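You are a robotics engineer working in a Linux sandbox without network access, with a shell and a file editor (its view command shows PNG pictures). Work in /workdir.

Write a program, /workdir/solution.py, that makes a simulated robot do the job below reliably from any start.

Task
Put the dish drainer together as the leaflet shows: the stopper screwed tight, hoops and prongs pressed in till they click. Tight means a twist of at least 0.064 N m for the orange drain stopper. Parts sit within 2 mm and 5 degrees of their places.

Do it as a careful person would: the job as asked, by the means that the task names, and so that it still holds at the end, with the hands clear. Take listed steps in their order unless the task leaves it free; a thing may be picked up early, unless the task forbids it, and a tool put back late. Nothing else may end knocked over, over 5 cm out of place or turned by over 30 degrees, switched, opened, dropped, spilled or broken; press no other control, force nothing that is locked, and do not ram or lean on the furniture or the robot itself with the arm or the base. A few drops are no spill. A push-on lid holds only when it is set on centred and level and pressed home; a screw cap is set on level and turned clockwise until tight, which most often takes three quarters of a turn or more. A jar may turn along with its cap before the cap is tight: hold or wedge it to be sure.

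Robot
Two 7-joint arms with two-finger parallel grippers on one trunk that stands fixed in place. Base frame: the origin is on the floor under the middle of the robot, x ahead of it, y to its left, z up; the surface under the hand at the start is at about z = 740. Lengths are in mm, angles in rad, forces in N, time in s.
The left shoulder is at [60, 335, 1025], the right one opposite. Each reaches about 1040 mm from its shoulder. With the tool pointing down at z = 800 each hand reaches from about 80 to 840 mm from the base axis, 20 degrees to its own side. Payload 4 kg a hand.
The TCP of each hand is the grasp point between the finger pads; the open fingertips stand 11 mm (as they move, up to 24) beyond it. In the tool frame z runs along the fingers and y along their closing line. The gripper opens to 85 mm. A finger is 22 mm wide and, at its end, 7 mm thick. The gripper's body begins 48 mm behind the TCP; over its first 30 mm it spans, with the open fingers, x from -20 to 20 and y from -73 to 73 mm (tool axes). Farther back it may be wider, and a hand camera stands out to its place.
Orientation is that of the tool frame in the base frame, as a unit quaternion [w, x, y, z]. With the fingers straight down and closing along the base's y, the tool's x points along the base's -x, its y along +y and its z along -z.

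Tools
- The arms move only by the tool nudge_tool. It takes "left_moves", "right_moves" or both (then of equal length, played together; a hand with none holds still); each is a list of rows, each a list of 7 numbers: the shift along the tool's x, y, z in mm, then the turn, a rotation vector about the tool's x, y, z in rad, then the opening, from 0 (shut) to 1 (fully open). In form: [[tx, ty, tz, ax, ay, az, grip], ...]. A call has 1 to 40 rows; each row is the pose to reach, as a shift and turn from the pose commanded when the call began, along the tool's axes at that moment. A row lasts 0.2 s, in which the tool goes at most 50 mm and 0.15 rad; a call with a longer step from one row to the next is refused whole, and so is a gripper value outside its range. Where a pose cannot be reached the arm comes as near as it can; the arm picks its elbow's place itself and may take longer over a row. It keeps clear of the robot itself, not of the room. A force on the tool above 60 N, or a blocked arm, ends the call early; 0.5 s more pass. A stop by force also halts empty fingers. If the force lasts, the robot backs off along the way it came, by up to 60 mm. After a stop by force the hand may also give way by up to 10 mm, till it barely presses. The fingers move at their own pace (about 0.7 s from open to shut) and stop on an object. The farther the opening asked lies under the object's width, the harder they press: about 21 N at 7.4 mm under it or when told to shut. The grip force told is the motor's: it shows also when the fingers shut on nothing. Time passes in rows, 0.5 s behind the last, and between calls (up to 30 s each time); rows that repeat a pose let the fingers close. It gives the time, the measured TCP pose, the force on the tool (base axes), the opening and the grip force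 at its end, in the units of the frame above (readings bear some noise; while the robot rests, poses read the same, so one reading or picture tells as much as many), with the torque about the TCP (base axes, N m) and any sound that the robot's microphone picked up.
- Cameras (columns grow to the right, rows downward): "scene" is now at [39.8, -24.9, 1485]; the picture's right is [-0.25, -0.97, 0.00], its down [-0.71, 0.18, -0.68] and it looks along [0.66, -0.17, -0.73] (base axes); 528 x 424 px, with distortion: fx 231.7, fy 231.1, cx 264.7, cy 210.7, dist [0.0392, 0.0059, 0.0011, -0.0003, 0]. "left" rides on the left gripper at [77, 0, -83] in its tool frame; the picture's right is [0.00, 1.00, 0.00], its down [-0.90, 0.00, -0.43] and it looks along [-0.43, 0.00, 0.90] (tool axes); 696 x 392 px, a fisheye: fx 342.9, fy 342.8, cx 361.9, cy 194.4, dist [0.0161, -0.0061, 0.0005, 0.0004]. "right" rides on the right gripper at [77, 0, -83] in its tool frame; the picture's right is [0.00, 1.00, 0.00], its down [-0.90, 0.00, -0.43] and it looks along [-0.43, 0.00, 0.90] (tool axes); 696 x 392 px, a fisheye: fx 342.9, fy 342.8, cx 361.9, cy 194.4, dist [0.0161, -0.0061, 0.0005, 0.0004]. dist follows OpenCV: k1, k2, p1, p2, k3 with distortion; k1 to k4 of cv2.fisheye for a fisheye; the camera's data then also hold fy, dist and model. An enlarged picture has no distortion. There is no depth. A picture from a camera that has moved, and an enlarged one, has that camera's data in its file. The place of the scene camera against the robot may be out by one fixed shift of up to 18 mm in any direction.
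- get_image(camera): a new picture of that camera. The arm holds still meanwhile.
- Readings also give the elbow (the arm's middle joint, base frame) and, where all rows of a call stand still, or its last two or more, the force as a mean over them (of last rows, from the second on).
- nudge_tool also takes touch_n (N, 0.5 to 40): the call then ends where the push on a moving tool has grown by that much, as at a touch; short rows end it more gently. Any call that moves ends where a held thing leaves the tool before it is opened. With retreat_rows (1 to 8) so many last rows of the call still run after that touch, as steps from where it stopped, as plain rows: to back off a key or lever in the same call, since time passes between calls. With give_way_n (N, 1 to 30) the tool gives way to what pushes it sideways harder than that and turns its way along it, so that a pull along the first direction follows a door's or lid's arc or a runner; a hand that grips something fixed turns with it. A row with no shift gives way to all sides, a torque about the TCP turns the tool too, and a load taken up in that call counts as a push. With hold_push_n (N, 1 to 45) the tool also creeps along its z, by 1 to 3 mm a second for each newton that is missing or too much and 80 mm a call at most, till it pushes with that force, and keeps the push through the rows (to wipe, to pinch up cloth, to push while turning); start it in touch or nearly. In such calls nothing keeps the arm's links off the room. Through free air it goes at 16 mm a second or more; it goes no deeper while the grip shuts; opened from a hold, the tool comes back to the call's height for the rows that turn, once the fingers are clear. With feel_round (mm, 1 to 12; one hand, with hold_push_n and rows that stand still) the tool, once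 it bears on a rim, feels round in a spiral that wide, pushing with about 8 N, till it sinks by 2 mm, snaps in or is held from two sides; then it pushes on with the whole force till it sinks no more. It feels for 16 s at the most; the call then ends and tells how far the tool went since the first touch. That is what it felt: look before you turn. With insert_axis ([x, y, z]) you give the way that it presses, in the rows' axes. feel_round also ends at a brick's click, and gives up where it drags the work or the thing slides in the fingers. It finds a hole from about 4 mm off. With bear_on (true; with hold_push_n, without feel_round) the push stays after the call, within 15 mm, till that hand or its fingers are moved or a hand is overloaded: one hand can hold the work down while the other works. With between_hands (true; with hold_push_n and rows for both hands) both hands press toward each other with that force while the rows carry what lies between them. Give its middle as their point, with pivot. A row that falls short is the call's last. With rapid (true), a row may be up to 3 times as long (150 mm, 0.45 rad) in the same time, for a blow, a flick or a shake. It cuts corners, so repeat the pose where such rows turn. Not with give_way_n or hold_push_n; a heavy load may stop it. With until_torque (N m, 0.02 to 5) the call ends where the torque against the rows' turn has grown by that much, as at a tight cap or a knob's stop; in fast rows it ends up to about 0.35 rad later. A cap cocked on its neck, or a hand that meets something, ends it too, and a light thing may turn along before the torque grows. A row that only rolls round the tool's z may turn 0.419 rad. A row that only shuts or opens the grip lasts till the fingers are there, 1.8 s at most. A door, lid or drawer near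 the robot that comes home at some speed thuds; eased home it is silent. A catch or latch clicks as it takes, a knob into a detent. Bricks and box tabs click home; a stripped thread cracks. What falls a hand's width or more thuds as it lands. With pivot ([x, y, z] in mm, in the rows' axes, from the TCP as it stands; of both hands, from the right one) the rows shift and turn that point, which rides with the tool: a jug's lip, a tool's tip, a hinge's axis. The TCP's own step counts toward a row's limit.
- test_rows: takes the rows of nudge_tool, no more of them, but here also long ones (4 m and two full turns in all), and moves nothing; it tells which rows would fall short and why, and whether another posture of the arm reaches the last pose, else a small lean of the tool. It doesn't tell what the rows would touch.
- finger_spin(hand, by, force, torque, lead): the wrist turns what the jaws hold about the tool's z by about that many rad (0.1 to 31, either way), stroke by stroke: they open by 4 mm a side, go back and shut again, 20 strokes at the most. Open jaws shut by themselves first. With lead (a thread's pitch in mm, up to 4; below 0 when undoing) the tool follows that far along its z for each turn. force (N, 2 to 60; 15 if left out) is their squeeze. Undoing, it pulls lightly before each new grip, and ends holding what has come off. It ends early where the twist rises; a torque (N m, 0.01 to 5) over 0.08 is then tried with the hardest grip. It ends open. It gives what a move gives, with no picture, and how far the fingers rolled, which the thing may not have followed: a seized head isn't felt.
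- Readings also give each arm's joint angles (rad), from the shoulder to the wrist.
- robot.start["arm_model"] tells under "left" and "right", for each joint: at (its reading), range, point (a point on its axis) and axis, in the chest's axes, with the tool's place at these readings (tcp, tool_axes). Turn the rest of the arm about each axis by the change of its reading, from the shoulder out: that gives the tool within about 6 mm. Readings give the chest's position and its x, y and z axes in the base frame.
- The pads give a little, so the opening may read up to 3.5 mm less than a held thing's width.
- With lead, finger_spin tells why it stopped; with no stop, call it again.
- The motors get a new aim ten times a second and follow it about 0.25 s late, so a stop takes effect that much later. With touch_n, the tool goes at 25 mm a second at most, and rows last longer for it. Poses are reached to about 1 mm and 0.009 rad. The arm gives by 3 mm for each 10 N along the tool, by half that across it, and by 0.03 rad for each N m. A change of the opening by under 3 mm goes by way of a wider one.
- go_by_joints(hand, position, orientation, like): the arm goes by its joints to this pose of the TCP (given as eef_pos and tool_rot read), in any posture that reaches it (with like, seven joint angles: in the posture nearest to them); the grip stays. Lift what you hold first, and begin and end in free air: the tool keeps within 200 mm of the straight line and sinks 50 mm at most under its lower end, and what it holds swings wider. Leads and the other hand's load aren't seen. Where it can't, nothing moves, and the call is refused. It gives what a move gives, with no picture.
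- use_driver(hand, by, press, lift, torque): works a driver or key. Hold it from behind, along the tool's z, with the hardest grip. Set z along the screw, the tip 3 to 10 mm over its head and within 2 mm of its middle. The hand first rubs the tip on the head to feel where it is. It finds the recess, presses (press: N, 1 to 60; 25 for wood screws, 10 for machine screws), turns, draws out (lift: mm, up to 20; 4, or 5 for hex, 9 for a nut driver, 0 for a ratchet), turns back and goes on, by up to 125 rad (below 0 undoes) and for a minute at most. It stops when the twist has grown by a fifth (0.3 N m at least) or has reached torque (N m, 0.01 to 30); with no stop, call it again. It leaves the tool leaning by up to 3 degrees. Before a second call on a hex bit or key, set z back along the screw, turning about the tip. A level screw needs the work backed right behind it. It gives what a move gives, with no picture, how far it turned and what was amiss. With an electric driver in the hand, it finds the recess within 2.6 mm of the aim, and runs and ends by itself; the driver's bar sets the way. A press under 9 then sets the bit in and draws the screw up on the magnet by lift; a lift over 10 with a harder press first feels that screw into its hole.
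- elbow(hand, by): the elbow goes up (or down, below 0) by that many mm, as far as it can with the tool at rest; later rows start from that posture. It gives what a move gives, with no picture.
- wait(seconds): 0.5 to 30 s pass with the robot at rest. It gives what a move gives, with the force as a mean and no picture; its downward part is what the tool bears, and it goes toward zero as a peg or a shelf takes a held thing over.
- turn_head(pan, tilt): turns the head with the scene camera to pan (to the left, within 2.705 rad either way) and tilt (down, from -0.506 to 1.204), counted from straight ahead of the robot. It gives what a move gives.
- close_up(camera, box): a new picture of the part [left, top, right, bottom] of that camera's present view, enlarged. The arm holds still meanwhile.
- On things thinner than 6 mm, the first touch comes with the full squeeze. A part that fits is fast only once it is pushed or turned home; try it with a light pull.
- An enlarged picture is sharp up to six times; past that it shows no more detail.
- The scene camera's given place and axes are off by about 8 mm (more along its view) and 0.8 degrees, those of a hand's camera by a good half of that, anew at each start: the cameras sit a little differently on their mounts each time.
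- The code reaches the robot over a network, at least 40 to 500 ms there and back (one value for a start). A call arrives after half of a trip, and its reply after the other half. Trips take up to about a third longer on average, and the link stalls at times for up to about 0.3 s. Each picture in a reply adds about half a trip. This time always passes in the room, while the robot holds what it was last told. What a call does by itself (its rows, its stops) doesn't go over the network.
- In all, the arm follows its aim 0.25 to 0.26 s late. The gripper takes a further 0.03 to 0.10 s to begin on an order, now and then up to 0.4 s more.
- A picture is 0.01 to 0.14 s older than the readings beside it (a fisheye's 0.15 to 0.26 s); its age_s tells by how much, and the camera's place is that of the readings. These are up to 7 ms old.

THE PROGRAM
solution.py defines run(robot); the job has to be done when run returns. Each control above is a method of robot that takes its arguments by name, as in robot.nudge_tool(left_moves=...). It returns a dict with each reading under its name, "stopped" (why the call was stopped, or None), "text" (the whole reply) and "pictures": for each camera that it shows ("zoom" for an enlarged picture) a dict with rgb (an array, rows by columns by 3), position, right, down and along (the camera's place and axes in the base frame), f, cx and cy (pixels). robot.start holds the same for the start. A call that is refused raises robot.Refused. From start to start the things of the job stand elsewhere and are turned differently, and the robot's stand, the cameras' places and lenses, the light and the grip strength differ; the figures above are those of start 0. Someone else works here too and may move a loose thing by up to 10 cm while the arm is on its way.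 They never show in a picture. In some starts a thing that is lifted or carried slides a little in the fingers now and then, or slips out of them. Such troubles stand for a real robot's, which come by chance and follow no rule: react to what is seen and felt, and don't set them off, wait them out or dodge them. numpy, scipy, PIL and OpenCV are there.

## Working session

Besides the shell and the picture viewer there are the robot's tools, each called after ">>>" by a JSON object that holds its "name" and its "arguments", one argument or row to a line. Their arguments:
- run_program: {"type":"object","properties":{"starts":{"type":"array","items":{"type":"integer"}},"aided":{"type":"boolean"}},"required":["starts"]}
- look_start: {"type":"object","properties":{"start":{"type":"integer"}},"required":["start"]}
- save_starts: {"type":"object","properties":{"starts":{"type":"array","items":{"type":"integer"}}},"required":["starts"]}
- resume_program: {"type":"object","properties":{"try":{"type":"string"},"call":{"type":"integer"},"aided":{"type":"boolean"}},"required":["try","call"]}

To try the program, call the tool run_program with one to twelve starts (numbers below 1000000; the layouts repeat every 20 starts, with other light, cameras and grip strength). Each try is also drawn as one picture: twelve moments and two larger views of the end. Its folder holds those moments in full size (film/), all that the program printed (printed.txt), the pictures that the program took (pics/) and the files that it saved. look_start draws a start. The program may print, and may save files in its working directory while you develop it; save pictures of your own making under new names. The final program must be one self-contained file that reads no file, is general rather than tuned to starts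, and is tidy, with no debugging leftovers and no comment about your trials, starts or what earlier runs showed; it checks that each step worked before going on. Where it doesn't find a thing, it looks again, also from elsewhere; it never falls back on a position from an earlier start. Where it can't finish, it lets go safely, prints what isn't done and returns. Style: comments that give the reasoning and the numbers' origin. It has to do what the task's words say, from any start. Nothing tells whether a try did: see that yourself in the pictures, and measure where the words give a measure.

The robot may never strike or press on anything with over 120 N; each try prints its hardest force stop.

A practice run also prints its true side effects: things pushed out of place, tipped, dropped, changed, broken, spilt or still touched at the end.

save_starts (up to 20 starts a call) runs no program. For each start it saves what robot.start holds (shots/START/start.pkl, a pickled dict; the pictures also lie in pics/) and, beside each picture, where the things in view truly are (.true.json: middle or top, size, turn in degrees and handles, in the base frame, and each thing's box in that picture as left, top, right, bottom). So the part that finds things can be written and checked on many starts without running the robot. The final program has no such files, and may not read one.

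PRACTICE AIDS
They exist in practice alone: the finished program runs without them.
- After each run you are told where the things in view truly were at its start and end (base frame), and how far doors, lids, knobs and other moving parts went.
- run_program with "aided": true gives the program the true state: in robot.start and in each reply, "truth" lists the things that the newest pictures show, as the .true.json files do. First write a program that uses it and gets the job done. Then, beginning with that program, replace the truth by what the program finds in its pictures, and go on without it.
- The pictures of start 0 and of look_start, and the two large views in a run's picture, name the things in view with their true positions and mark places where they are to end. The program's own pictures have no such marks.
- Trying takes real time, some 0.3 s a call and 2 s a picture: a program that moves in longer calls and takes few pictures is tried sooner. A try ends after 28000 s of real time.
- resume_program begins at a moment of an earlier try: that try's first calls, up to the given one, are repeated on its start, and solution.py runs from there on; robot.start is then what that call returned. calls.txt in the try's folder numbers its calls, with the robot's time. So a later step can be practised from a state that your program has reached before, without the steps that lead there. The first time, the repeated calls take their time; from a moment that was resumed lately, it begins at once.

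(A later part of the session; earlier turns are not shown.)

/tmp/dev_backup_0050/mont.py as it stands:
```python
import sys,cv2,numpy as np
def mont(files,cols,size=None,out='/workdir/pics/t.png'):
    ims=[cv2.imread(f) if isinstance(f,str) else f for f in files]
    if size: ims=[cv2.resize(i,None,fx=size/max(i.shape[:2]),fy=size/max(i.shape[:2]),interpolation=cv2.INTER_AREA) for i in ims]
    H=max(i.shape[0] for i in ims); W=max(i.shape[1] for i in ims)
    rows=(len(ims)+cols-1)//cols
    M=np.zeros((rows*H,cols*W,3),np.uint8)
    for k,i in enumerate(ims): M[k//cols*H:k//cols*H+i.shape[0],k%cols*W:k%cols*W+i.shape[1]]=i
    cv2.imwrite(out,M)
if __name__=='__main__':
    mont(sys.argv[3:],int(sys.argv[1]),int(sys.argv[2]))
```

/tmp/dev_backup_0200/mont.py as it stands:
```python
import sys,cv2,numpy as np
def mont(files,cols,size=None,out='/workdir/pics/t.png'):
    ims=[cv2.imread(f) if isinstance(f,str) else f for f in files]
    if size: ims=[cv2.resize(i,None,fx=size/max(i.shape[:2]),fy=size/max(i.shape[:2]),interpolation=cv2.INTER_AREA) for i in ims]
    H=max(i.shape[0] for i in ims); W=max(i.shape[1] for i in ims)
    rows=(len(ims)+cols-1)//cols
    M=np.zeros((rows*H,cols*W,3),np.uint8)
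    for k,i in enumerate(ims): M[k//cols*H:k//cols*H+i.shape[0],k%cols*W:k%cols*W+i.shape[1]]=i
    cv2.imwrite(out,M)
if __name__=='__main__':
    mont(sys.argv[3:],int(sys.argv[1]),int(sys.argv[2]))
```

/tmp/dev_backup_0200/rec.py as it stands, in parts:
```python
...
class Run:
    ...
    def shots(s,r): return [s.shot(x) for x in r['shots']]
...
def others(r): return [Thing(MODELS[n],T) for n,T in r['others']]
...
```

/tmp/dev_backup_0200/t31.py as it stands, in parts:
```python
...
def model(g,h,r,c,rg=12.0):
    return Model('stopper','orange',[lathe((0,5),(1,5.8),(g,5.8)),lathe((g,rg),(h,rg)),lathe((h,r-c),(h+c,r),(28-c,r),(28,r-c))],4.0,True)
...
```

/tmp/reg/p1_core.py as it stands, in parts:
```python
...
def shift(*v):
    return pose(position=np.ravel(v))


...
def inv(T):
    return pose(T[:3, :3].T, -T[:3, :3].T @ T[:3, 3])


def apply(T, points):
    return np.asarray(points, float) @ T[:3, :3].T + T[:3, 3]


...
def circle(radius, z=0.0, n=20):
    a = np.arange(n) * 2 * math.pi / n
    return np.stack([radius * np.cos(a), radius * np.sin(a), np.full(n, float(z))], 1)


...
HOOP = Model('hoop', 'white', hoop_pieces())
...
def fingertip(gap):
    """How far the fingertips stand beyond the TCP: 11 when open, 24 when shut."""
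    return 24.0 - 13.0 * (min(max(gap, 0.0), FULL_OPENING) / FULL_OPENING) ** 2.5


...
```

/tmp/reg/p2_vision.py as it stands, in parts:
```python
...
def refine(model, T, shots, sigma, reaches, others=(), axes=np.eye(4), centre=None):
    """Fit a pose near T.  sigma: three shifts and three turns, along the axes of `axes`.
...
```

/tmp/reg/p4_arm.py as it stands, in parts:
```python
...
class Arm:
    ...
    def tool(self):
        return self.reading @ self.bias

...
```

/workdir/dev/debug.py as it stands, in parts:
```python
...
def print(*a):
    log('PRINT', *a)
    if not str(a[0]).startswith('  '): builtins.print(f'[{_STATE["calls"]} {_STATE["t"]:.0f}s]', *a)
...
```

```bash
cd /workdir; sed -n 340,670p dev/p6_job.py; cat /tmp/reg_new.txt
```

```text
                raise Surprise(f'the fingers met something over the {model.name}')
        self.grip(model, grasp, goal, stop.gap)
        scene.replace(part)

    def grip(self, model, grasp, goal, gap):
        """Shut the fingers on a part that would sit as the grasp says with the tool at the goal."""
        arm = self.arm
        off = inv(arm.tool) @ goal
        arm.open_to(0)
        if not 0.7 * grasp.width - 0.5 < arm.gap < 1.1 * grasp.width + 3:
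            arm.open_to(gap)
            raise Surprise(f'the fingers did not close on the {model.name}')
        # Closing has centred the part between the pads; along them it is where it was seen.
        self.held = Thing(model, shift(off[0, 3], 0, off[2, 3]) @ turn(Y * rotvec(off)) @ inv(grasp.tool))
        self.grasp = Grasp(inv(self.held.pose), arm.gap, grasp.cost)

    def release(self, gap):
        self.arm.relax()
        part, self.held = self.carried[0], None
        self.arm.open_to(gap)
        return part

    # ------------------------------------------------------------------ gripping anew

    def put_down(self, stop):
        arm = self.arm
        self.travel(stop.pose @ inv(self.held.pose))
        self.track_held([arm.picture()])
        goal = self.held.model.alike(stop.pose, self.carried[0].pose) @ inv(self.held.pose)
        self.lower(up(BOARD + 6) @ goal)
        arm.move(up(-8) @ goal, step=1.5, touch_n=3)
        self.check_grip()
        self.scene.loose.append(self.release(stop.gap))
        self.rise()

    def lay_aside(self):
        """Put the part on the bare table leaning just as it does, to come to rest by itself.
        Chance helps to choose the place, so that a second time it lies differently."""
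        part, grasp = self.carried[0], inv(self.held.pose)
        T = min(self.scene.bare_poses(part, part.pose),
                key=lambda T: self.scene.strain(T @ grasp) + self.random.uniform(0, 0.2))
        self.put_down(Stop(0, T, self.grasp.width + 10))

    def hand_over(self, stop):
        """Let the left hand hold the part upright while the right one takes it from above."""
        arm, left, scene, model = self.arm, self.left, self.scene, self.held.model
        self.travel(stop.pose @ inv(self.held.pose))
        self.track_held(arm.look(apply(self.carried[0].pose, model.corners)))
        offer = stop.pose @ inv(self.held.pose)
        arm.settle(offer)
        hold, width = vice_hold(scene, model, offer)
        before = hold @ shift(0, 0, -100)
        left.opening = width + VICE_ROOM
        onward = next(self.destinations(self.carried[0]))
        scene.obstacles.append(Thing(LEFT_HAND, hold))
        try:
            if self.swing_left(before) or left.move(before, hold @ shift(0, 0, -50)) or left.move(hold, touch_n=8):
                raise Surprise('the left hand met something')
            left.open_to(0)
            if abs(left.gap - width) > 3:
                raise Surprise(f'the left hand did not close on the {model.name}')
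            grasp, part = self.grasp, self.release(stop.gap)
            aside = offer @ shift(0, 0, -70)
            try:
                self.move(aside)
                scene.headroom = VICE[2] + 120
                self.take_from_vice(part, onward)
            except self.troubles:       # take it back as it was given
                arm.opening = stop.gap
                self.travel(aside)
                self.move(aside, offer)
                self.grip(model, grasp, offer, stop.gap)
                raise
        finally:
            scene.headroom = TRAVEL
            scene.obstacles.pop()
            self.lost_at = self.lost_at if self.held else hold[:3, 3]
            left.open_to(width + VICE_ROOM)
            left.move(left.tool @ shift(0, 0, -80), step=20)
            self.swing_left(LEFT_PARK)

    def take_from_vice(self, part, onward):
        """The part may have turned between the hands, so it is first looked at from the right."""
        model, scene = part.model, self.scene
        shots = self.views([middle_of(part)], 260, 0.6, (-1.0, -2.4), zoom=model.radius + 15)
        if shots:
            T, _ = refine(model, part.pose, shots, (4, 4, 4, 0.1, 0.1, 0.1), (9, 6, 4, 2, 1.2), scene.obstacles[-1:])
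            part = Thing(model, T)
        plan = plan_pick(scene, part, onward, self.arm.tool)
        if not plan:
            raise Surprise(f'the {model.name} cannot be brought to its place')
        self.pick(part, *plan, shots)

    # ------------------------------------------------------------------ putting in

    def deliver(self):
        """Bring the held part to its place and fasten it, or to where it can be gripped anew."""
        model = self.step.model
        self.arm.snaps = 0
        if self.in_socket(self.carried[0].pose) and (model in RESTS or self.grasp.cost < FIRM):
            return self.fasten(self.grasp.width + 4.4, found_there=True)
        self.rise()
        self.fumbled = False
        grasp = self.grasp._replace(tool=inv(self.held.pose))
        for detour, onward in enumerate(self.destinations(self.carried[0])):
            stop = onward(grasp, self.arm.tool)
            if stop and detour:
                return self.hand_over(stop) if model in VICE_HOLDS else self.put_down(stop)
            if stop:
                self.insert(stop.pose)
                return self.fasten(stop.gap)
        return self.lay_aside()

    def aim(self):
        """Look at the held part and its socket together; returns the tool's pose for its place."""
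        model, scene = self.step.model, self.scene
        socket = apply(self.place, model.corners.clip(max=(99, 99, 0))) + Z * MOUTH[model]
        shots = self.arm.look(np.vstack([socket - 15, socket + 15, apply(self.carried[0].pose, model.corners)]))
        self.track_held(shots)
        self.track_base(shots)
        place = self.place
        if model is DIVIDER:        # it goes by the holder, which has play in its seat
            seat = scene.base @ shift(*SEAT, FLOOR)
            holder, share = refine(HOLDER, seat, shots, (1, 1, 0.5, 0.005, 0.005, 0.015), (2, 1.2, 0.8), self.carried)
            if share > 0.4:
                place = holder @ inv(seat) @ place
        return model.alike(place, self.carried[0].pose) @ inv(self.held.pose)

    def insert(self, place):
        """Bring the part's foot into its socket; where it is stopped, feel round ever wider."""
        arm, model = self.arm, self.step.model
        # It is in once its foot is past the lead-in, and past the top of the holder's rails.
        mouth, depth = MOUTH[model], {STOPPER: 3.5, DIVIDER: 16}.get(model, 6)
        self.travel(place @ inv(self.held.pose))
        goal = self.aim()

        def entered():
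            self.check_grip()
            return arm.snaps or arm.tool[2, 3] - goal[2, 3] < mouth - depth

        for spiral in (0, 3, 5, 7):
            self.lower(up(mouth + 14) @ goal)
            for _ in range(3):
                last, goal = goal, self.aim()
                if model.apart(goal @ self.held.pose, last @ self.held.pose) < 2:
                    break
                arm.settle(up(mouth + 14) @ goal)
            arm.settle(up(mouth + 8) @ goal, 0.7)
            arm.move(up(mouth - depth - 8) @ goal, step=1.5, touch_n=4)
            # The stopper sinks so little that a slide in the fingers could pass for it.
            if model is STOPPER or (spiral and not entered()):
                arm.play(arm.still(2), hold_push_n=6, feel_round=spiral or 3, insert_axis=(-arm.tool[2, :3]).tolist())
            if entered():
                return
            arm.relax()
            self.move(up(10) @ arm.tool)
        self.grasp = self.grasp._replace(cost=math.inf)     # so that it is gripped anew
        raise Surprise(f'the {model.name} does not go in')

    def fasten(self, gap, found_there=False):
        """Press or screw the part home, let go and check that it is there."""
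        arm, model = self.arm, self.step.model
        if model is STOPPER:
            self.screw(gap)
        else:
            height = self.offset(self.carried[0].pose)[2, 3]
            if height > 15:
                arm.move(up(10 - height) @ arm.tool, step=4, touch_n=6)
            # The catches take some 16 N; at 26 N a part begins to slide in the fingers.
            for force in (20, 10) if model in CLICKING else (6,):
                if not arm.snaps:
                    arm.move(up(-22) @ arm.tool, step=1.5, touch_n=force)
                    self.check_grip()
            # A part must click, unless it was found in its catch already; then its height tells.
            allowed = 8 if model not in CLICKING else 2 if found_there else -math.inf
            if not arm.snaps and self.offset(self.carried[0].pose)[2, 3] > allowed:
                raise Surprise(f'the {model.name} does not go home')
            self.release(gap)
        self.rise()
        if not self.in_place(heard=model in CLICKING and arm.snaps):
            raise Surprise(f'the {model.name} is not in its place')
        self.scene.fitted.append(self.step)

    def in_place(self, heard):
        """Whether the pictures show the part within the task's 2 mm and 5 degrees of its place.

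        After a click one look from above is enough; else it is looked at from all round."""
        model, scene = self.step.model, self.scene
        shots = [] if heard else self.views([apply(self.place, model.centre)], 250, 0.45, zoom=model.radius + 30)
        shots = shots or self.arm.look(apply(self.place, model.corners))
        self.track_base(shots, seated=True)
        sigma = (1, 1, 1, 0.02, 0.02, 0.02) if heard else (2, 2, 3, 0.04, 0.04, 0.04)
        fit, share = refine(model, self.place, shots, sigma, (4, 2, 1.2, 0.8), scene.parts())
        off = self.offset(fit)
        return (share > 0.4 and np.linalg.norm(apply(off, model.centre) - model.centre) < 2 + heard
                and np.linalg.norm(rotvec(off)) < 5 * DEG)

    # ------------------------------------------------------------------ screwing

    def stroke(self, start, by, count):
        """Poses that turn the tool clockwise about the drain, as far as the arm can follow."""
        axis, arc = self.place, [start]
        while len(arc) <= count:
            T = axis @ turn(-Z * by * len(arc)) @ inv(axis) @ start
            if self.scene.strain(T) > 1 or abs(joints_for(T)[6] - roll_of(arc[-1])) > 1:
                break
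            arc.append(T)
        return arc[1:]

    def regrip(self, height):
        """Grip the stopper, which is that far above its place, for the longest stroke."""
        arm, scene = self.arm, self.scene
        if angle(arm.tool[:3, 2], -Z) > 0.1:
            self.rise()
        self.track_base(arm.look(apply(self.place, block((-40, 40), (-40, 40), (0,)))), seated=True)
        options = []
        for tilt in (0, 15, -15, 30, -30):
            # The pads cover the head, from 13.5 mm over the stopper's foot upward.
            tool = up(20.5) @ DOWN @ turn(Y * tilt * DEG) @ shift(0, 0, 7 - abs(tilt) / 8 - fingertip(25.5))
            for P in turnings(STOPPER, up(height) @ self.place):
                if scene.strain(P @ tool) < 1:
                    options.append((len(self.stroke(P @ tool, 0.3, 20)) - abs(tilt) / 10, P @ tool, tool))
            if options and max(option[0] for option in options) > 8:
                break
        if not options:
            raise Surprise('the drain is out of reach')
        _, goal, tool = max(options, key=lambda option: option[0])
        if arm.tool[2, 3] < goal[2, 3] + 15 and angle(goal[:3, 2], -Z) < 0.1:
            self.move(*route(arm.tool, goal, arm.roll))
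        else:
            self.travel(goal)
            self.lower(goal)
        arm.settle(goal)
        self.grip(STOPPER, Grasp(tool, 25.5, 0.0), goal, arm.opening)

    def tighten(self):
        """Turn the stopper as far as this grip goes; returns whether it is tight.

        The push keeps the base from turning along.  A brisk stroke may be stopped by a jolt, so
        a slow one has to meet the twist again, and a quarter more than the task asks for."""
        arm = self.arm
        for _ in range(6):
            arc = self.stroke(arm.tool, 0.135, 25)[:-4]     # the rest is kept for the slow stroke
            if not arc:
                break
            stopped = arm.play(rows_through(arm.tool, arc, 0), hold_push_n=6, until_torque=1.1 * TIGHT)
            self.check_grip()
            if stopped:
                rows = arm.still(3) + rows_through(arm.tool, self.stroke(arm.tool, 0.012, 30), 0)
                if arm.play(rows, hold_push_n=8, until_torque=1.25 * TIGHT):
                    self.check_grip()
                    return True
        return False

    def screw(self, gap):
        """Turn the stopper grip by grip till it is tight; its three turns take about five."""
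        wide = 25.5 + 16
        for _ in range(12):
            height = np.clip(self.offset(self.release(gap).pose)[2, 3], 0, THREAD)
            if gap < wide:
                self.arm.open_to(wide)
            gap = wide
            self.regrip(height)
            if self.tighten():
                self.release(wide)
                return
        self.release(wide)
        raise Surprise('the stopper does not get tight')

    # ------------------------------------------------------------------ the whole

    def install(self):
        """Do the next step, looking again after each surprise; returns whether it is done."""
        count, stale = len(self.scene.fitted), self.scene.plan is None
        for attempt in range(16):
            try:
                if stale:
                    self.look_again(attempt)
                stale = False
                if self.held is None:
                    self.take(attempt)
                if self.held:
                    self.deliver()
            except self.troubles as trouble:
                print(f'Looking again: {trouble}.')
                stale = True
            if len(self.scene.fitted) > count:
                self.lost_at = None
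                return True
        return False

    def look_again(self, attempt):
        self.arm.relax()
        self.rise()
        if self.held:
            self.find_base()
        else:
            self.survey(attempt)

    def finish(self):
        """Set down whatever is still held, and lift the hand clear."""
        self.arm.relax()
        if self.held:
            self.lay_aside()
        self.rise()
        self.move(within_reach(up(80) @ self.arm.tool))

    def work(self):
        self.swing_left(LEFT_PARK)
        # The order is the leaflet's, so a step that fails ends the work.
        for _ in STEPS:
            if not self.install():
                break


def run(robot):
    job = Job(robot)
    for stage in (job.work, job.finish):
        try:
            stage()
        except job.troubles as trouble:
            print(f'Stopped: {trouble}.')
    left = [step.model.name for step in STEPS[len(job.scene.fitted):]]
    print(f'Not done: {", ".join(left)}.' if left else 'The dish drainer is put together.')
013_20:58 b2 | divi 1/1 1.1mm 0d 0.58/0.33 31s
013_21:58 b2 | divi 1/1 1.3mm 0d 0.52/0.31 32s
013_22:63 b2 | divi 1/1 0.8mm 0d 0.66/0.37 34s
013_23:62 b2 21s
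013_24:58 b2 35s
013_25:62 b2 30s
013_26:64 b2 | **divi 1/1 5.8mm 0d  34s
013_27:58 b2 | divi 1/1 1.0mm 0d 0.54/0.38 40s
013_28:58 b2 24s
013_29:65 b2 21s
```

```bash
cd /workdir/dev; cat t65.py; echo ------; cat rec.py; echo ------; cat lib.py; echo ------; cat sub.py; echo -----; cat debug.py; echo -----; cat mode_drop.py; ls ../runs | tail -30
```

```text
from rec import *
R=Run('020_start87')
r=[r for r in R.finds() if len(r['shots'])>6][-1]
base=[x['base'] for x in R.rec if 'base' in x][-1]
S=R.shots(r); sc=Scene(); sc.base=base; sc.plan=Plan(S,base)
for b in BOARDS:
    T=sc.plan.find_board(b,sc.obstacles); sc.obstacles.append(Thing(b.model,T))
sc.loose=[t for t in others(r) if t.model is not STOPPER]
T=R.finds('stopper')[-1]['found'][0]; print('top',T[:3,2].round(2),T[:3,3].round())
job=Job.__new__(Job); job.scene=sc
now=hand_pose((500,-300,900),(0,0),math.pi)
for model,k in ((STOPPER,0),(HOLDER,11)):
  sc.fitted=STEPS[:k]
  for yaw in range(0,360,45):
    U=turn(Z*yaw*DEG)@FLAT_ON@shift(-model.centre); U=shift(590,-400,sc.table-model.lowest(U))@U
    part=Thing(model,U); keep=list(sc.loose); sc.loose=[p for p in keep if p.model is not model]+[part]; out=[]
    for step in range(4):
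        for j,on in enumerate(job.destinations(part)):
            p=plan_pick(sc,part,on,now)
            if p: break
        if not p: out.append('none'); break
        if j==0: out.append('place'); break
        st=on(p[0],p[1].pose@p[0].tool); out.append((j,st.pose[:3,2].round(1).tolist(),st.pose[:2,3].round().tolist()))
        new=Thing(model,st.pose); sc.replace(part,new); part=new
    sc.loose=keep
    print(model.name,U[:3,2].round(1),out,flush=True)
------
from lib import *
import json
from PIL import Image
MODELS={m.name:m for m in (STOPPER,PRONG,HOOP,HOLDER,DIVIDER,BASE,*[b.model for b in BOARDS])}
class Run:
    def __init__(s,name):
        s.dir=glob.glob(f'/workdir/runs/{name}*')[0]
        s.rec=pickle.load(open(s.dir+'/rec.pkl','rb'))
        calls=[int(l.split()[0]) for l in open(s.dir+'/calls.txt') if l.split()[3] in('get_image','close_up')]
        files=sorted((f for f in glob.glob(s.dir+'/pics/*.png') if not os.path.basename(f).startswith('000_')),key=lambda f:int(os.path.basename(f).split('_')[0]))
        s.files=dict(zip(calls,files)); s.n=(len(calls),len(files))
    def picture(s,call):
        f=s.files[call]; d=json.load(open(f[:-4]+'.json')); d['rgb']=np.array(Image.open(f).convert('RGB')); return d
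    def shot(s,spec):
        call,gap,lens,tint=spec; sh=Shot(s.picture(call),gap,lens,tint); sh.call=call; return sh
    def shots(s,r): return [s.shot(x) for x in r['shots']]
    def fits(s,model=None,call=None):
        return [r for r in s.rec if 'P' in r and (model is None or r['model']==model) and (call is None or call in [x[0] for x in r['shots']])]
    def finds(s,model=None): return [r for r in s.rec if 'find' in r and (model is None or r['find']==model)]
def others(r): return [Thing(MODELS[n],T) for n,T in r['others']]
def save(ims,cols,size,name='t'):
    fs=[]
    for i,im in enumerate(ims):
        cv2.imwrite(f'/tmp/m{i}.png',im); fs.append(f'/tmp/m{i}.png')
    os.system(f'python3 /workdir/dev/mont.py {cols} {size} '+' '.join(fs))
------
import sys,glob,time,pickle,os
DBG=[]
exec(''.join(open(f).read() for f in sorted(glob.glob('/workdir/dev/p[0-9]_*.py'))).replace('fits.append((share + value + bonus, T))','fits.append((share + value + bonus, T)); DBG.append((model.name, anywhere, T, share, value, bonus))'))
sys.path.insert(0,'/workdir/dev')
from mont import mont
def load(run,name):
    o=pickle.load(open(f'/workdir/runs/{run}/{name}.pkl','rb')); return list(o['pictures'].values())[0]
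def draw(model,T,shot,im=None,reach=1.0,others=(),z=1):
    if im is None: im=cv2.resize(shot.rgb[:,:,::-1].astype(np.uint8),None,fx=z,fy=z,interpolation=cv2.INTER_CUBIC)
    M=inv(shot.frame)@T
    p,n,_,uv,mm,found=seek_edges(model,shot,M,reach,shot.cover(others))
    q=shot.pixels(apply(M,p)); ok=found&(np.abs(((q-uv)*n).sum(1))*mm<np.maximum(.45,1.1*mm))
    for a,k in zip(q,ok): cv2.circle(im,tuple((((a+.5)*z-.5)*16).round().astype(int)),16,(0,255,0) if k else (255,0,255),-1,cv2.LINE_AA,4)
    return im
def dataset(run):
    return pickle.load(open(f'/workdir/runs/{run}/data.pkl','rb'))
def bgr(p): return np.ascontiguousarray((p.rgb if isinstance(p,Shot) else p['rgb'])[:,:,::-1]).astype(np.uint8)
RUNS=sorted(os.path.basename(os.path.dirname(f)) for f in glob.glob('/workdir/runs/0[01][09]_*/data.pkl'))
def truths(D):
    out={}
    for d in D:
        for t in d['truth'] or []: out.setdefault(t['name'],{})[tuple(np.round(np.array(t['centre'])/20+.013))]=t
    R={}
    for k,v in out.items():
        l=[]
        for t in v.values():
            if all(np.linalg.norm(np.array(t['centre'])-u['centre'])>8 for u in l): l.append(t)
        R[k]=l
    return R
def shots_of(D,tag,lens=np.eye(4),kind=None):
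    tint=tint_of([Shot(d['picture'],d['gap'],lens) for d in D if d['tag']=='over'],740)
    return [Shot(d['picture'],d['gap'],lens,tint) for d in D if d['tag'].startswith(tag) and (kind is None or (kind=='raw')==('model' in d['picture']))]
------
def sub(f, *pairs):
    s=open(f).read()
    for a,b in pairs:
        assert s.count(a)==1,(f,a[:80],s.count(a))
        s=s.replace(a,b)
    open(f,'w').write(s)
def between(f,a,b,new):
    s=open(f).read(); i=s.index(a); j=s.index(b,i); open(f,'w').write(s[:i]+new+s[j:])
-----


# ======== dev only
import resource, pickle, time as _time, traceback, builtins
_LOG = open('log.txt', 'w')
_STATE = dict(t=0.0, pic=0, truth={}, rec=[], depth=0, calls=0)
def log(*a):
    builtins.print(f'[{_STATE["calls"]:4d} {_STATE["t"]:6.1f}]', *a, file=_LOG, flush=True)
def print(*a):
    log('PRINT', *a)
    if not str(a[0]).startswith('  '): builtins.print(f'[{_STATE["calls"]} {_STATE["t"]:.0f}s]', *a)
def _p(T, m=None):
    c = T[:3, 3] if m is None else apply(T, m.centre)
    return f'{np.round(c, 1).tolist()} tilt {angle(T[:3, 2], Z if m else -Z) / DEG:.1f} yaw {(yaw_of(T) if m else yaw_of(inv(swing(-Z, T[:3, 2])) @ T @ DOWN)) / DEG:.1f}'
def read_pose(reply, side):
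    w, x, y, z = reply[side + '_tool_rot']
    return pose(Rotation.from_quat([x, y, z, w]).as_matrix(), reply[side + '_eef_pos'])
def _truth(m, T):
    c = apply(T, m.centre); best = None
    for t in _STATE['truth']:
        if m.name in t['name'] and 'board' not in t['name'] and (best is None or np.linalg.norm(c - t['centre']) < np.linalg.norm(c - best['centre'])): best = t
    return '' if best is None else f' | err {np.round(c - best["centre"], 1).tolist()} true tilt {best.get("tilt")} yaw {best.get("yaw")}'
class _Proxy:
    def __init__(self, robot):
        self._r = robot; self.start = robot.start; self.Refused = robot.Refused
    def __getattr__(self, name):
        f = getattr(self._r, name)
        def g(**k):
            o = f(**k); _STATE['calls'] += 1
            if 'truth' in o and o.get('pictures'):
                _STATE['truth'] = o['truth'] or []; _STATE['rec'].append(dict(truth=_STATE['truth'], call=_STATE['calls']))
            for p in o.get('pictures', {}).values():
                p['call'] = _STATE['calls']
            if 't' in o:
                _STATE['t'] = o['t']
            if 'right_eef_pos' in o and name != 'wait':
                sd = 'left' if 'left_moves' in k else 'right'
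                opts = {a: b for a, b in k.items() if 'moves' not in a and a != 'insert_axis'}
                heard = [l for l in o['text'].split('\n') if l.startswith('heard') or l.startswith('felt') or 'short' in l]
                log('    ', name[:5], len(k.get(sd + '_moves', [])), opts or '', sd[0].upper(), _p(read_pose(o, sd)), 'F', o[sd + '_wrist_force'], 'gap', o[sd + '_finger_gap'], 'q', np.round(o[sd + '_joint angles'], 1).tolist(), (o['stopped'] or '').replace(' (right hand)', '').replace('; the commanded pose is now the measured one', '').replace('the force on the tool changed by as much as was asked', 'TOUCH')[:150], heard or '')
            return o
        return g
_shot_init = Shot.__init__
def _init(self, picture, gap, *a):
    _shot_init(self, picture, gap, *a); self.call = picture.get('call', 0)
Shot.__init__ = _init
_refine = refine
def refine(model, T, shots, sigma, reaches, others=(), axes=np.eye(4), centre=None):
    P, q = _refine(model, T, shots, sigma, reaches, others, axes, centre)
    if not _STATE['depth']:
        log('  fit', model.name, 'pics', [s.call for s in shots], 'q %.2f' % q, 'moved %.1f' % np.linalg.norm(apply(P - T, model.corners), axis=1).max(), _p(P, model), _truth(model, P))
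        _STATE['rec'].append(dict(model=model.name, T=T, P=P, q=q, sigma=sigma, reaches=reaches, axes=axes, centre=centre, others=[(m.name, U) for m, U in others],
                                  shots=[(s.call, s.gap, inv(s.given) @ s.frame, s.tint) for s in shots]))
    return P, q
_find_parts = find_parts
def find_parts(model, count, shots, low, high, known, plan, guesses, anywhere=True):
    _STATE['depth'] += 1; t = _time.process_time()
    F = _find_parts(model, count, shots, low, high, known, plan, guesses, anywhere); _STATE['depth'] -= 1
    if count: log('find' if anywhere else 'stands', model.name, len(F), 'of', count, 'pics', [s.call for s in shots][-3:], '%.1fs' % (_time.process_time() - t), 'rss', resource.getrusage(resource.RUSAGE_SELF).ru_maxrss // 1024)
    for f in F: log('     ', _p(f.pose, model), _truth(model, f.pose) if len(shots) < 4 else '')
    _STATE['rec'].append(dict(find=model.name, count=count, low=low, high=high, others=[(m.name, U) for m, U in known], found=[f.pose for f in F], anywhere=anywhere, guesses=guesses,
                              shots=[(s.call, s.gap, inv(s.given) @ s.frame, s.tint) for s in shots]))
    return F
_calibrate = calibrate
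def calibrate(T, shots):
    r = _calibrate(T, shots); log('calibrate', np.round(r[0][:3, 3], 1), np.round(rotvec(r[0]), 4), _p(r[1], BASE), np.round(r[2], 2), _truth(BASE, r[1])); return r
_plan_pick = plan_pick
def plan_pick(scene, part, onward, now):
    t = _time.process_time(); r = _plan_pick(scene, part, onward, now)
    log('plan', part.model.name, _p(part.pose, part.model), 'fish' if onward is None else getattr(onward, 'func', onward).__name__, '%.1fs' % (_time.process_time() - t), None if r is None else f'grasp {np.round(r[0].tool[:3, 3], 1).tolist()} tilt {angle(r[0].tool[:3, 2], -Z) / DEG:.0f} cost {r[0].cost:.2f} pick {r[1].cost:.2f} gap {r[1].gap}')
    return r
_plan_drag = plan_drag
def plan_drag(scene, part, random):
    t = _time.process_time(); r = _plan_drag(scene, part, random)
    log('plan drag', part.model.name, _p(part.pose, part.model), '%.1fs' % (_time.process_time() - t), None if r is None else (_p(r[0]), np.round(r[1]).tolist()))
    return r
for _n in ('survey', 'find_base', 'study', 'take', 'deliver', 'insert', 'fasten', 'put_down', 'screw', 'look_again', 'install', 'finish', 'regrip', 'in_place', 'hand_over', 'take_from_vice', 'drag', 'lay_aside'):
    if hasattr(Job, _n):
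        def _wrap(f, n):
            def g(self, *a, **k):
                log('==', n, self.step.model.name if len(self.scene.fitted) < 13 else ''); return f(self, *a, **k)
            return g
        setattr(Job, _n, _wrap(getattr(Job, _n), _n))
_track_held = Job.track_held
def _th(self, shots):
    _track_held(self, shots)
    self.gripped, self.width = inv(self.grasp.tool), self.grasp.width
    m = self.held.model; tool = shots[0].tool; c = apply(tool @ self.held.pose, m.centre)
    ts = [t for t in _STATE['truth'] if m.name in t['name'] and 'board' not in t['name']]
    t = min(ts, key=lambda t: np.linalg.norm(c - t['centre'])) if ts else None
    if t:
        e = apply(inv(tool), t['centre']); P = tool @ self.gripped
        log('  HELD', m.name, 'true-gripped', np.round(e - apply(self.gripped, m.centre), 1).tolist(), 'true-est', np.round(e - apply(self.held.pose, m.centre), 1).tolist(), 'tilt true', t.get('tilt'), 'gripped %.1f est %.1f' % (angle(P[:3, 2], Z) / DEG, angle((tool @ self.held.pose)[:3, 2], Z) / DEG))
    _STATE['rec'].append(dict(held=m.name, gripped=self.gripped, est=self.held.pose, width=self.width, true=t, others=[(k.name, U) for k, U in self.scene.parts()], shots=[(s.call, s.gap, inv(s.given) @ s.frame, s.tint) for s in shots]))
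Job.track_held = _th
_survey = Job.survey
def _sv(self, wide):
    _survey(self, wide); _STATE['rec'].append(dict(base=self.scene.base))
    for b in self.scene.obstacles: log('board', b.model.name, _p(b.pose, b.model))
Job.survey = _sv
_run = run
def run(robot):
    try: _run(_Proxy(robot))
    except Exception: log(traceback.format_exc()); builtins.print(traceback.format_exc()[-1500:])
    finally: pickle.dump(_STATE['rec'], open('rec.pkl', 'wb')); log('END')
-----
# ======== dev only: practise the recovery (drops, forced drags, offset grips, wrong beliefs)
import os, re
_N = int((re.findall(r'start(\d+)', os.getcwd()) or ['-1'])[-1])
log('cwd', os.getcwd(), _N)
DROPS = {66: ((1, 5), 2, ''), 67: ((5, 1), 2, ''), 69: ((11, 12), 2, ''), 70: ((5, 6, 7), 3, ''),
         81: ((1, 5), 2, 'drag'), 82: ((5, 1), 2, 'fish'), 83: ((11, 12), 2, 'bare'), 85: ((11, 12), 2, 'bare drag'), 87: ((0, 11), 2, 'fish')}
SLIDES = {84, 86}
MOVED = {88}
_TMAX = 1500
if _N in DROPS:
    ORDER, LAST, HOW = DROPS[_N]
    STEPS[:] = [STEPS[k] for k in ORDER] + [s for k, s in enumerate(STEPS) if k not in ORDER]
    _dropped = set(); _forced = set()
    _insert = Job.insert
    def _ins(self, place):
        k = len(self.scene.fitted)
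        if k not in _dropped and not (self.held.model is HOLDER and _N % 2 and 'fish' not in HOW):
            _dropped.add(k)
            rng = np.random.default_rng(_N + k)
            way = (place @ inv(self.held.pose) - self.arm.tool)[:3, 3] * (1, 1, 0)
            if 'bare' in HOW:
                spot = self.scene.bare_poses(self.carried[0], FLAT_ON)[0]
                self.travel(shift((apply(spot, self.held.model.centre) - self.arm.tool[:3, 3]) * (1, 1, 0)) @ self.arm.tool)
            else:
                self.travel(shift(rng.uniform(0, 1) * way) @ self.arm.tool)
            self.travel(hand_pose(self.arm.tool[:3, 3], 0.5 * unit(rng.normal(size=2) + (-1, -0.5)), 0) @ turn(Z * -yaw_of(inv(swing(-Z, self.arm.tool[:3, 2])) @ self.arm.tool @ DOWN)))
            self.arm.opening = self.grasp.width + 8
            log('DROP', self.held.model.name)
            self.arm.move(shift((5 if 'bare' in HOW else 25) * unit(way)) @ self.arm.tool, step=12)
            self.arm.open_to(0); self.check_grip()
        return _insert(self, place)
    Job.insert = _ins
    _take = Job.take
    def _tk(self, attempt):
        sc = self.scene; m = self.step.model; k = len(sc.fitted)
        hide = [p for p in sc.loose if p.model is m and upright(p.pose)]
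        if len(hide) == sum(p.model is m for p in sc.loose): hide = []
        sc.loose = [p for p in sc.loose if not any(p is h for h in hide)]; n = len(sc.obstacles); sc.obstacles += hide
        if k in _dropped and k not in _forced and any(p.model is m for p in sc.loose):
            _forced.add(k)
            if 'drag' in HOW: self.fumbled = True
            if 'fish' in HOW: self.destinations = lambda near: iter(())
        try: return _take(self, attempt)
        finally:
            del sc.obstacles[n:]; sc.loose += hide; self.__dict__.pop('destinations', None)
    Job.take = _tk
    _install = Job.install
    Job.install = lambda self: len(self.scene.fitted) < LAST and _install(self)
if _N in SLIDES:
    _grip = Job.grip; _rng = np.random.default_rng(_N); _slid = set()
    def _gr(self, model, grasp, goal, gap):
        k = len(self.scene.fitted)
        if k not in _slid:
            _slid.add(k)
            a = _rng.uniform(0, 2 * math.pi); r = _rng.uniform(5, 9)
            d = shift(r * math.cos(a), 0, r * math.sin(a) * (0.6 if model is STOPPER else 1))
            T0 = self.arm.tool; self.arm.move(T0 @ d, step=2.5, touch_n=4); self.arm.relax()
            goal = self.arm.tool @ inv(T0) @ goal
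            log('SLIDE', model.name, np.round((inv(T0) @ self.arm.tool)[:3, 3], 1))
        return _grip(self, model, grasp, goal, gap)
    Job.grip = _gr
if _N in MOVED:
    _take2 = Job.take; _rng = np.random.default_rng(_N); _moved = set()
    def _tk2(self, attempt):
        k = len(self.scene.fitted); sc = self.scene
        if k not in _moved and k in (0, 1, 3, 6, 8, 11, 12):
            _moved.add(k)
            a = _rng.uniform(0, 2 * math.pi); d = shift(_rng.uniform(30, 100) * np.array([math.cos(a), math.sin(a), 0]))
            log('MOVED', 'base' if k in (3, 8) else self.step.model.name, np.round(d[:3, 3]))
            if k in (3, 8): sc.base = d @ sc.base
            else: sc.loose = [Thing(p.model, d @ p.pose) if p.model is self.step.model else p for p in sc.loose]
        return _take2(self, attempt)
    Job.take = _tk2
    _TMAX = 2500
_again = Job.look_again
def _la(self, wide):
    if _STATE['t'] > _TMAX: raise KeyError('time')
    return _again(self, wide)
Job.look_again = _la
017_start78
017_start80
018_start66
018_start67
018_start69
018_start70
018_start71
018_start73
018_start74
018_start75
019_start200
019_start202
019_start206
019_start207
019_start209
019_start210
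019_start211
019_start216
020_start66
020_start67
020_start69
020_start70
020_start81
020_start82
020_start83
020_start84
020_start85
020_start86
020_start87
020_start88
```

```bash
cd /workdir/dev; export OMP_NUM_THREADS=1 OPENBLAS_NUM_THREADS=1; cat > t66.py <<'E'
from rec import *
R=Run('020_start88')
H=[r for r in R.rec if 'held' in r and r['held']=='hoop']
for r in H[:6]:
    S=R.shots(r); model=HOOP; tool=S[0].tool; gripped=r['gripped']
    true=apply(inv(tool),r['true']['centre']) if r['true'] else None
    pad=apply(inv(gripped),(0,0,fingertip(r['width'])-10))
    def fit(start,slide,reaches):
        T,share=refine(model,tool@start,S,(slide,0.4,slide,0.03,0.02,0.03),reaches+(4,2.5,1.5,1,0.8),others(r),tool,pad)
        return share,inv(tool)@T
    print([s.call for s in S],'true-gripped',(true-apply(gripped,model.centre)).round(1))
    def show(n,f): print('   ',n,'%.2f'%f[0],(apply(f[1],model.centre)-apply(gripped,model.centre)).round(1))
    show('tight',fit(gripped,1.2,())); show('wide',fit(gripped,12,(9,6)))
    if np.linalg.norm(true-apply(gripped,model.centre))>10:
        for rad,n in ((9,8),(18,12)):
            fs=[fit(shift(x,0,z)@gripped,4,(5,)) for x,z,_ in circle(rad,n=n)]
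            for f in sorted(fs,key=lambda f:-f[0])[:3]: show(rad,f)
E
time python3 t66.py; cat /tmp/reg_new.txt | tail -n +11
```

```text
[355, 356] true-gripped [-0.7  0.8  0.7]
    tight 0.81 [ 0.3 -0.   0.2]
    wide 0.93 [-1.9  0.1  2.7]
[359, 360] true-gripped [-1.4  1.   1.6]
    tight 0.88 [0.1 0.  0.7]
    wide 0.96 [-1.9  0.2  3. ]
[380, 381] true-gripped [-18.9   0.6   6.6]
    tight 0.41 [ 0.1 -0.1 -0. ]
    wide 0.66 [-11.   -0.1   6.7]
    9 0.75 [-11.9   0.1   0.6]
    9 0.62 [-8.4 -0.1  7. ]
    9 0.58 [-7.4  0.2 -3.5]
    18 0.86 [-20.    0.1   8.1]
    18 0.76 [-18.7  -0.1   0.5]
    18 0.74 [-16.9  -0.   -8.1]
[384, 385] true-gripped [-18.4   0.7   6.2]
    tight 0.48 [ 0.1 -0.2  0. ]
    wide 0.55 [-3.6  0.2 -6.5]
    9 0.73 [-10.1   0.3  -0.8]
    9 0.63 [-7.   0.5 -3.8]
    9 0.58 [-2.6  0.2 -7.6]
    18 0.88 [-17.3  -0.2  -7.4]
    18 0.88 [-20.    0.1   8.1]
    18 0.85 [-18.6  -0.4  -0.9]
[388, 389] true-gripped [-18.7   0.7   5.6]
    tight 0.53 [-0.4 -0.   0.1]
    wide 0.54 [-3.9  0.4 -6.3]
    9 0.80 [-10.1  -0.1  -0.9]
    9 0.67 [-7.2 -0.4 -3.6]
    9 0.56 [-5.1  0.2  6.9]
    18 0.90 [-20.2   0.1   8.2]
    18 0.83 [-16.9  -0.2  -8.7]
    18 0.79 [-18.5  -0.4  -0.7]
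[401, 402] true-gripped [-18.5  -0.1   6.1]
    tight 0.40 [-0.2 -0.3 -0.1]
    wide 0.60 [-9.1 -0.1 -2. ]
    9 0.73 [-11.6  -0.5   0. ]
    9 0.55 [-7.5  0.1 -3.6]
    9 0.54 [-7.  -0.2  7.6]
    18 0.90 [-20.4  -0.6   8.1]
    18 0.76 [-19.   -0.6   1.2]
    18 0.72 [-17.2  -0.6  -8.6]
014_30:64 b2 | **pron 2/4 0.9mm 0d  | divi 1/1 0.9mm 0d 0.64/0.39 29s
014_31:62 b2 19s
014_32:62 b2 | **stop 1/1 1.8mm 13d 0.71/0.79 20s
014_33:62 b2 | divi 1/1 1.1mm 0d 0.67/0.33 24s
014_34:58 b2 22s
014_35:62 b2 20s
real	0m8.362s
user	0m5.431s
sys	0m0.213s
```

```bash
cd /workdir/dev; ls -la /tmp/reg* /tmp/*.txt 2>/dev/null; cat t45.py
```

```text
-rw-r--r-- 1 agent agent  806 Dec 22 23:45 /tmp/a.txt
-rw-r--r-- 1 agent agent  800 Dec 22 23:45 /tmp/b.txt
-rw-r--r-- 1 agent agent   23 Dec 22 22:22 /tmp/log.txt
-rw-r--r-- 1 agent agent  531 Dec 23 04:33 /tmp/reg_new.txt
-rw-r--r-- 1 agent agent  531 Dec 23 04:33 /tmp/reg_new.txt

/tmp/reg:
total 120
drwxr-xr-x 2 agent agent  4096 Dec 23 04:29 .
drwxrwxrwt 8 root  root   4096 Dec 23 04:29 ..
-rw-r--r-- 1 agent agent 11009 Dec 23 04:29 p1_core.py
-rw-r--r-- 1 agent agent 19119 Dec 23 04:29 p2_vision.py
-rw-r--r-- 1 agent agent 14384 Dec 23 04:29 p3_find.py
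-rw-r--r-- 1 agent agent  8670 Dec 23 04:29 p4_arm.py
-rw-r--r-- 1 agent agent 16449 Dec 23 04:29 p5_plan.py
-rw-r--r-- 1 agent agent 32467 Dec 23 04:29 p6_job.py
# whole-survey replay: python3 t45.py run[:call] ...
from rec import *
from multiprocessing import Pool
cv2.setNumThreads(1)
def surveys(R):
    out={}
    for r in R.finds():
        if len(r['shots'])>6: out.setdefault(r['shots'][-1][0],[]).append(r)
    return out
def one(job):
    name,call=job
    R=Run(name); rs=surveys(R)[call]; r=rs[0]; S=R.shots(r)
    i=[k for k,x in enumerate(R.rec) if x is r][0]
    base=[x['base'] for x in R.rec[i:] if 'base' in x][0]
    TR={}
    for x in R.rec:
        if 'truth' in x and r['shots'][0][0]<=x['call']<=call:
            for t in x['truth']:
                if 'centre' in t:
                    l=TR.setdefault(t['name'],[])
                    if all(np.linalg.norm(np.array(t['centre'])-u['centre'])>8 for u in l): l.append(t)
    fitted=others(r); t0=time.time(); P=Plan(S,base); boards=[]; stands=[]; loose=[]
    for b in BOARDS:
        T=P.find_board(b,boards)
        if T is not None: boards.append(Thing(b.model,T)); stands+=[Thing(m,T@U) for m,U in b.places]
    line=f'{name[:3]}_{name[9:]}:{call} b{len(boards)}'; del DBG[:]
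    total={m:sum(s.model is m for s in STEPS)-sum(f.model is m for f in fitted) for m in (HOLDER,STOPPER,PRONG,DIVIDER,HOOP)}
    for anywhere,model in itertools.product((False,True),total):
        count=total[model]-sum(p.model is model for p in loose)
        g=[] if anywhere else [T for k,T in stands if k is model]
        if count and (anywhere or g): loose+=find_parts(model,count,S,r['low'],r['high'],fitted+loose,P,g,anywhere)
    for model,count in total.items():
        if not count: continue
        F=[p for p in loose if p.model is model]
        tr=[t for k,l in TR.items() if model.name in k and 'board' not in k for t in l]
        errs=[]
        for f in F:
            c=apply(f.pose,model.centre); t=min(tr,key=lambda t:np.linalg.norm(c-t['centre']))
            errs.append((np.linalg.norm(c-t['centre']),abs(angle(f.pose[:3,2],Z)/DEG-t['tilt'])))
        e=np.array(errs).reshape(-1,2); bad=len(F)<count or e[:,0].max()>4 or e[:,1].max()>6
        q=[d[3:5] for d in DBG if d[1] and any(d[2] is f.pose for f in F)]
        if bad or (q and model not in SELF_STANDING):
            line+=f' | {"**" if bad else ""}{model.name[:4]} {len(F)}/{count} {e[:,0].max() if len(e) else 0:.1f}mm {e[:,1].max() if len(e) else 0:.0f}d '+' '.join('%.2f/%.2f'%x for x in q)
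    return line+f' {time.time()-t0:.0f}s'
if __name__=='__main__':
    jobs=[]
    for a in sys.argv[1:]:
        n,*calls=a.split(':')
        for d in sorted(glob.glob(f'/workdir/runs/{n}')):
            d=os.path.basename(d)
            if not os.path.exists(f'/workdir/runs/{d}/rec.pkl'): continue
            jobs+=[(d,c) for c in surveys(Run(d)) if not calls or str(c) in calls]
    with Pool(2) as p:
        for l in p.imap(one,jobs): print(l,flush=True)
```

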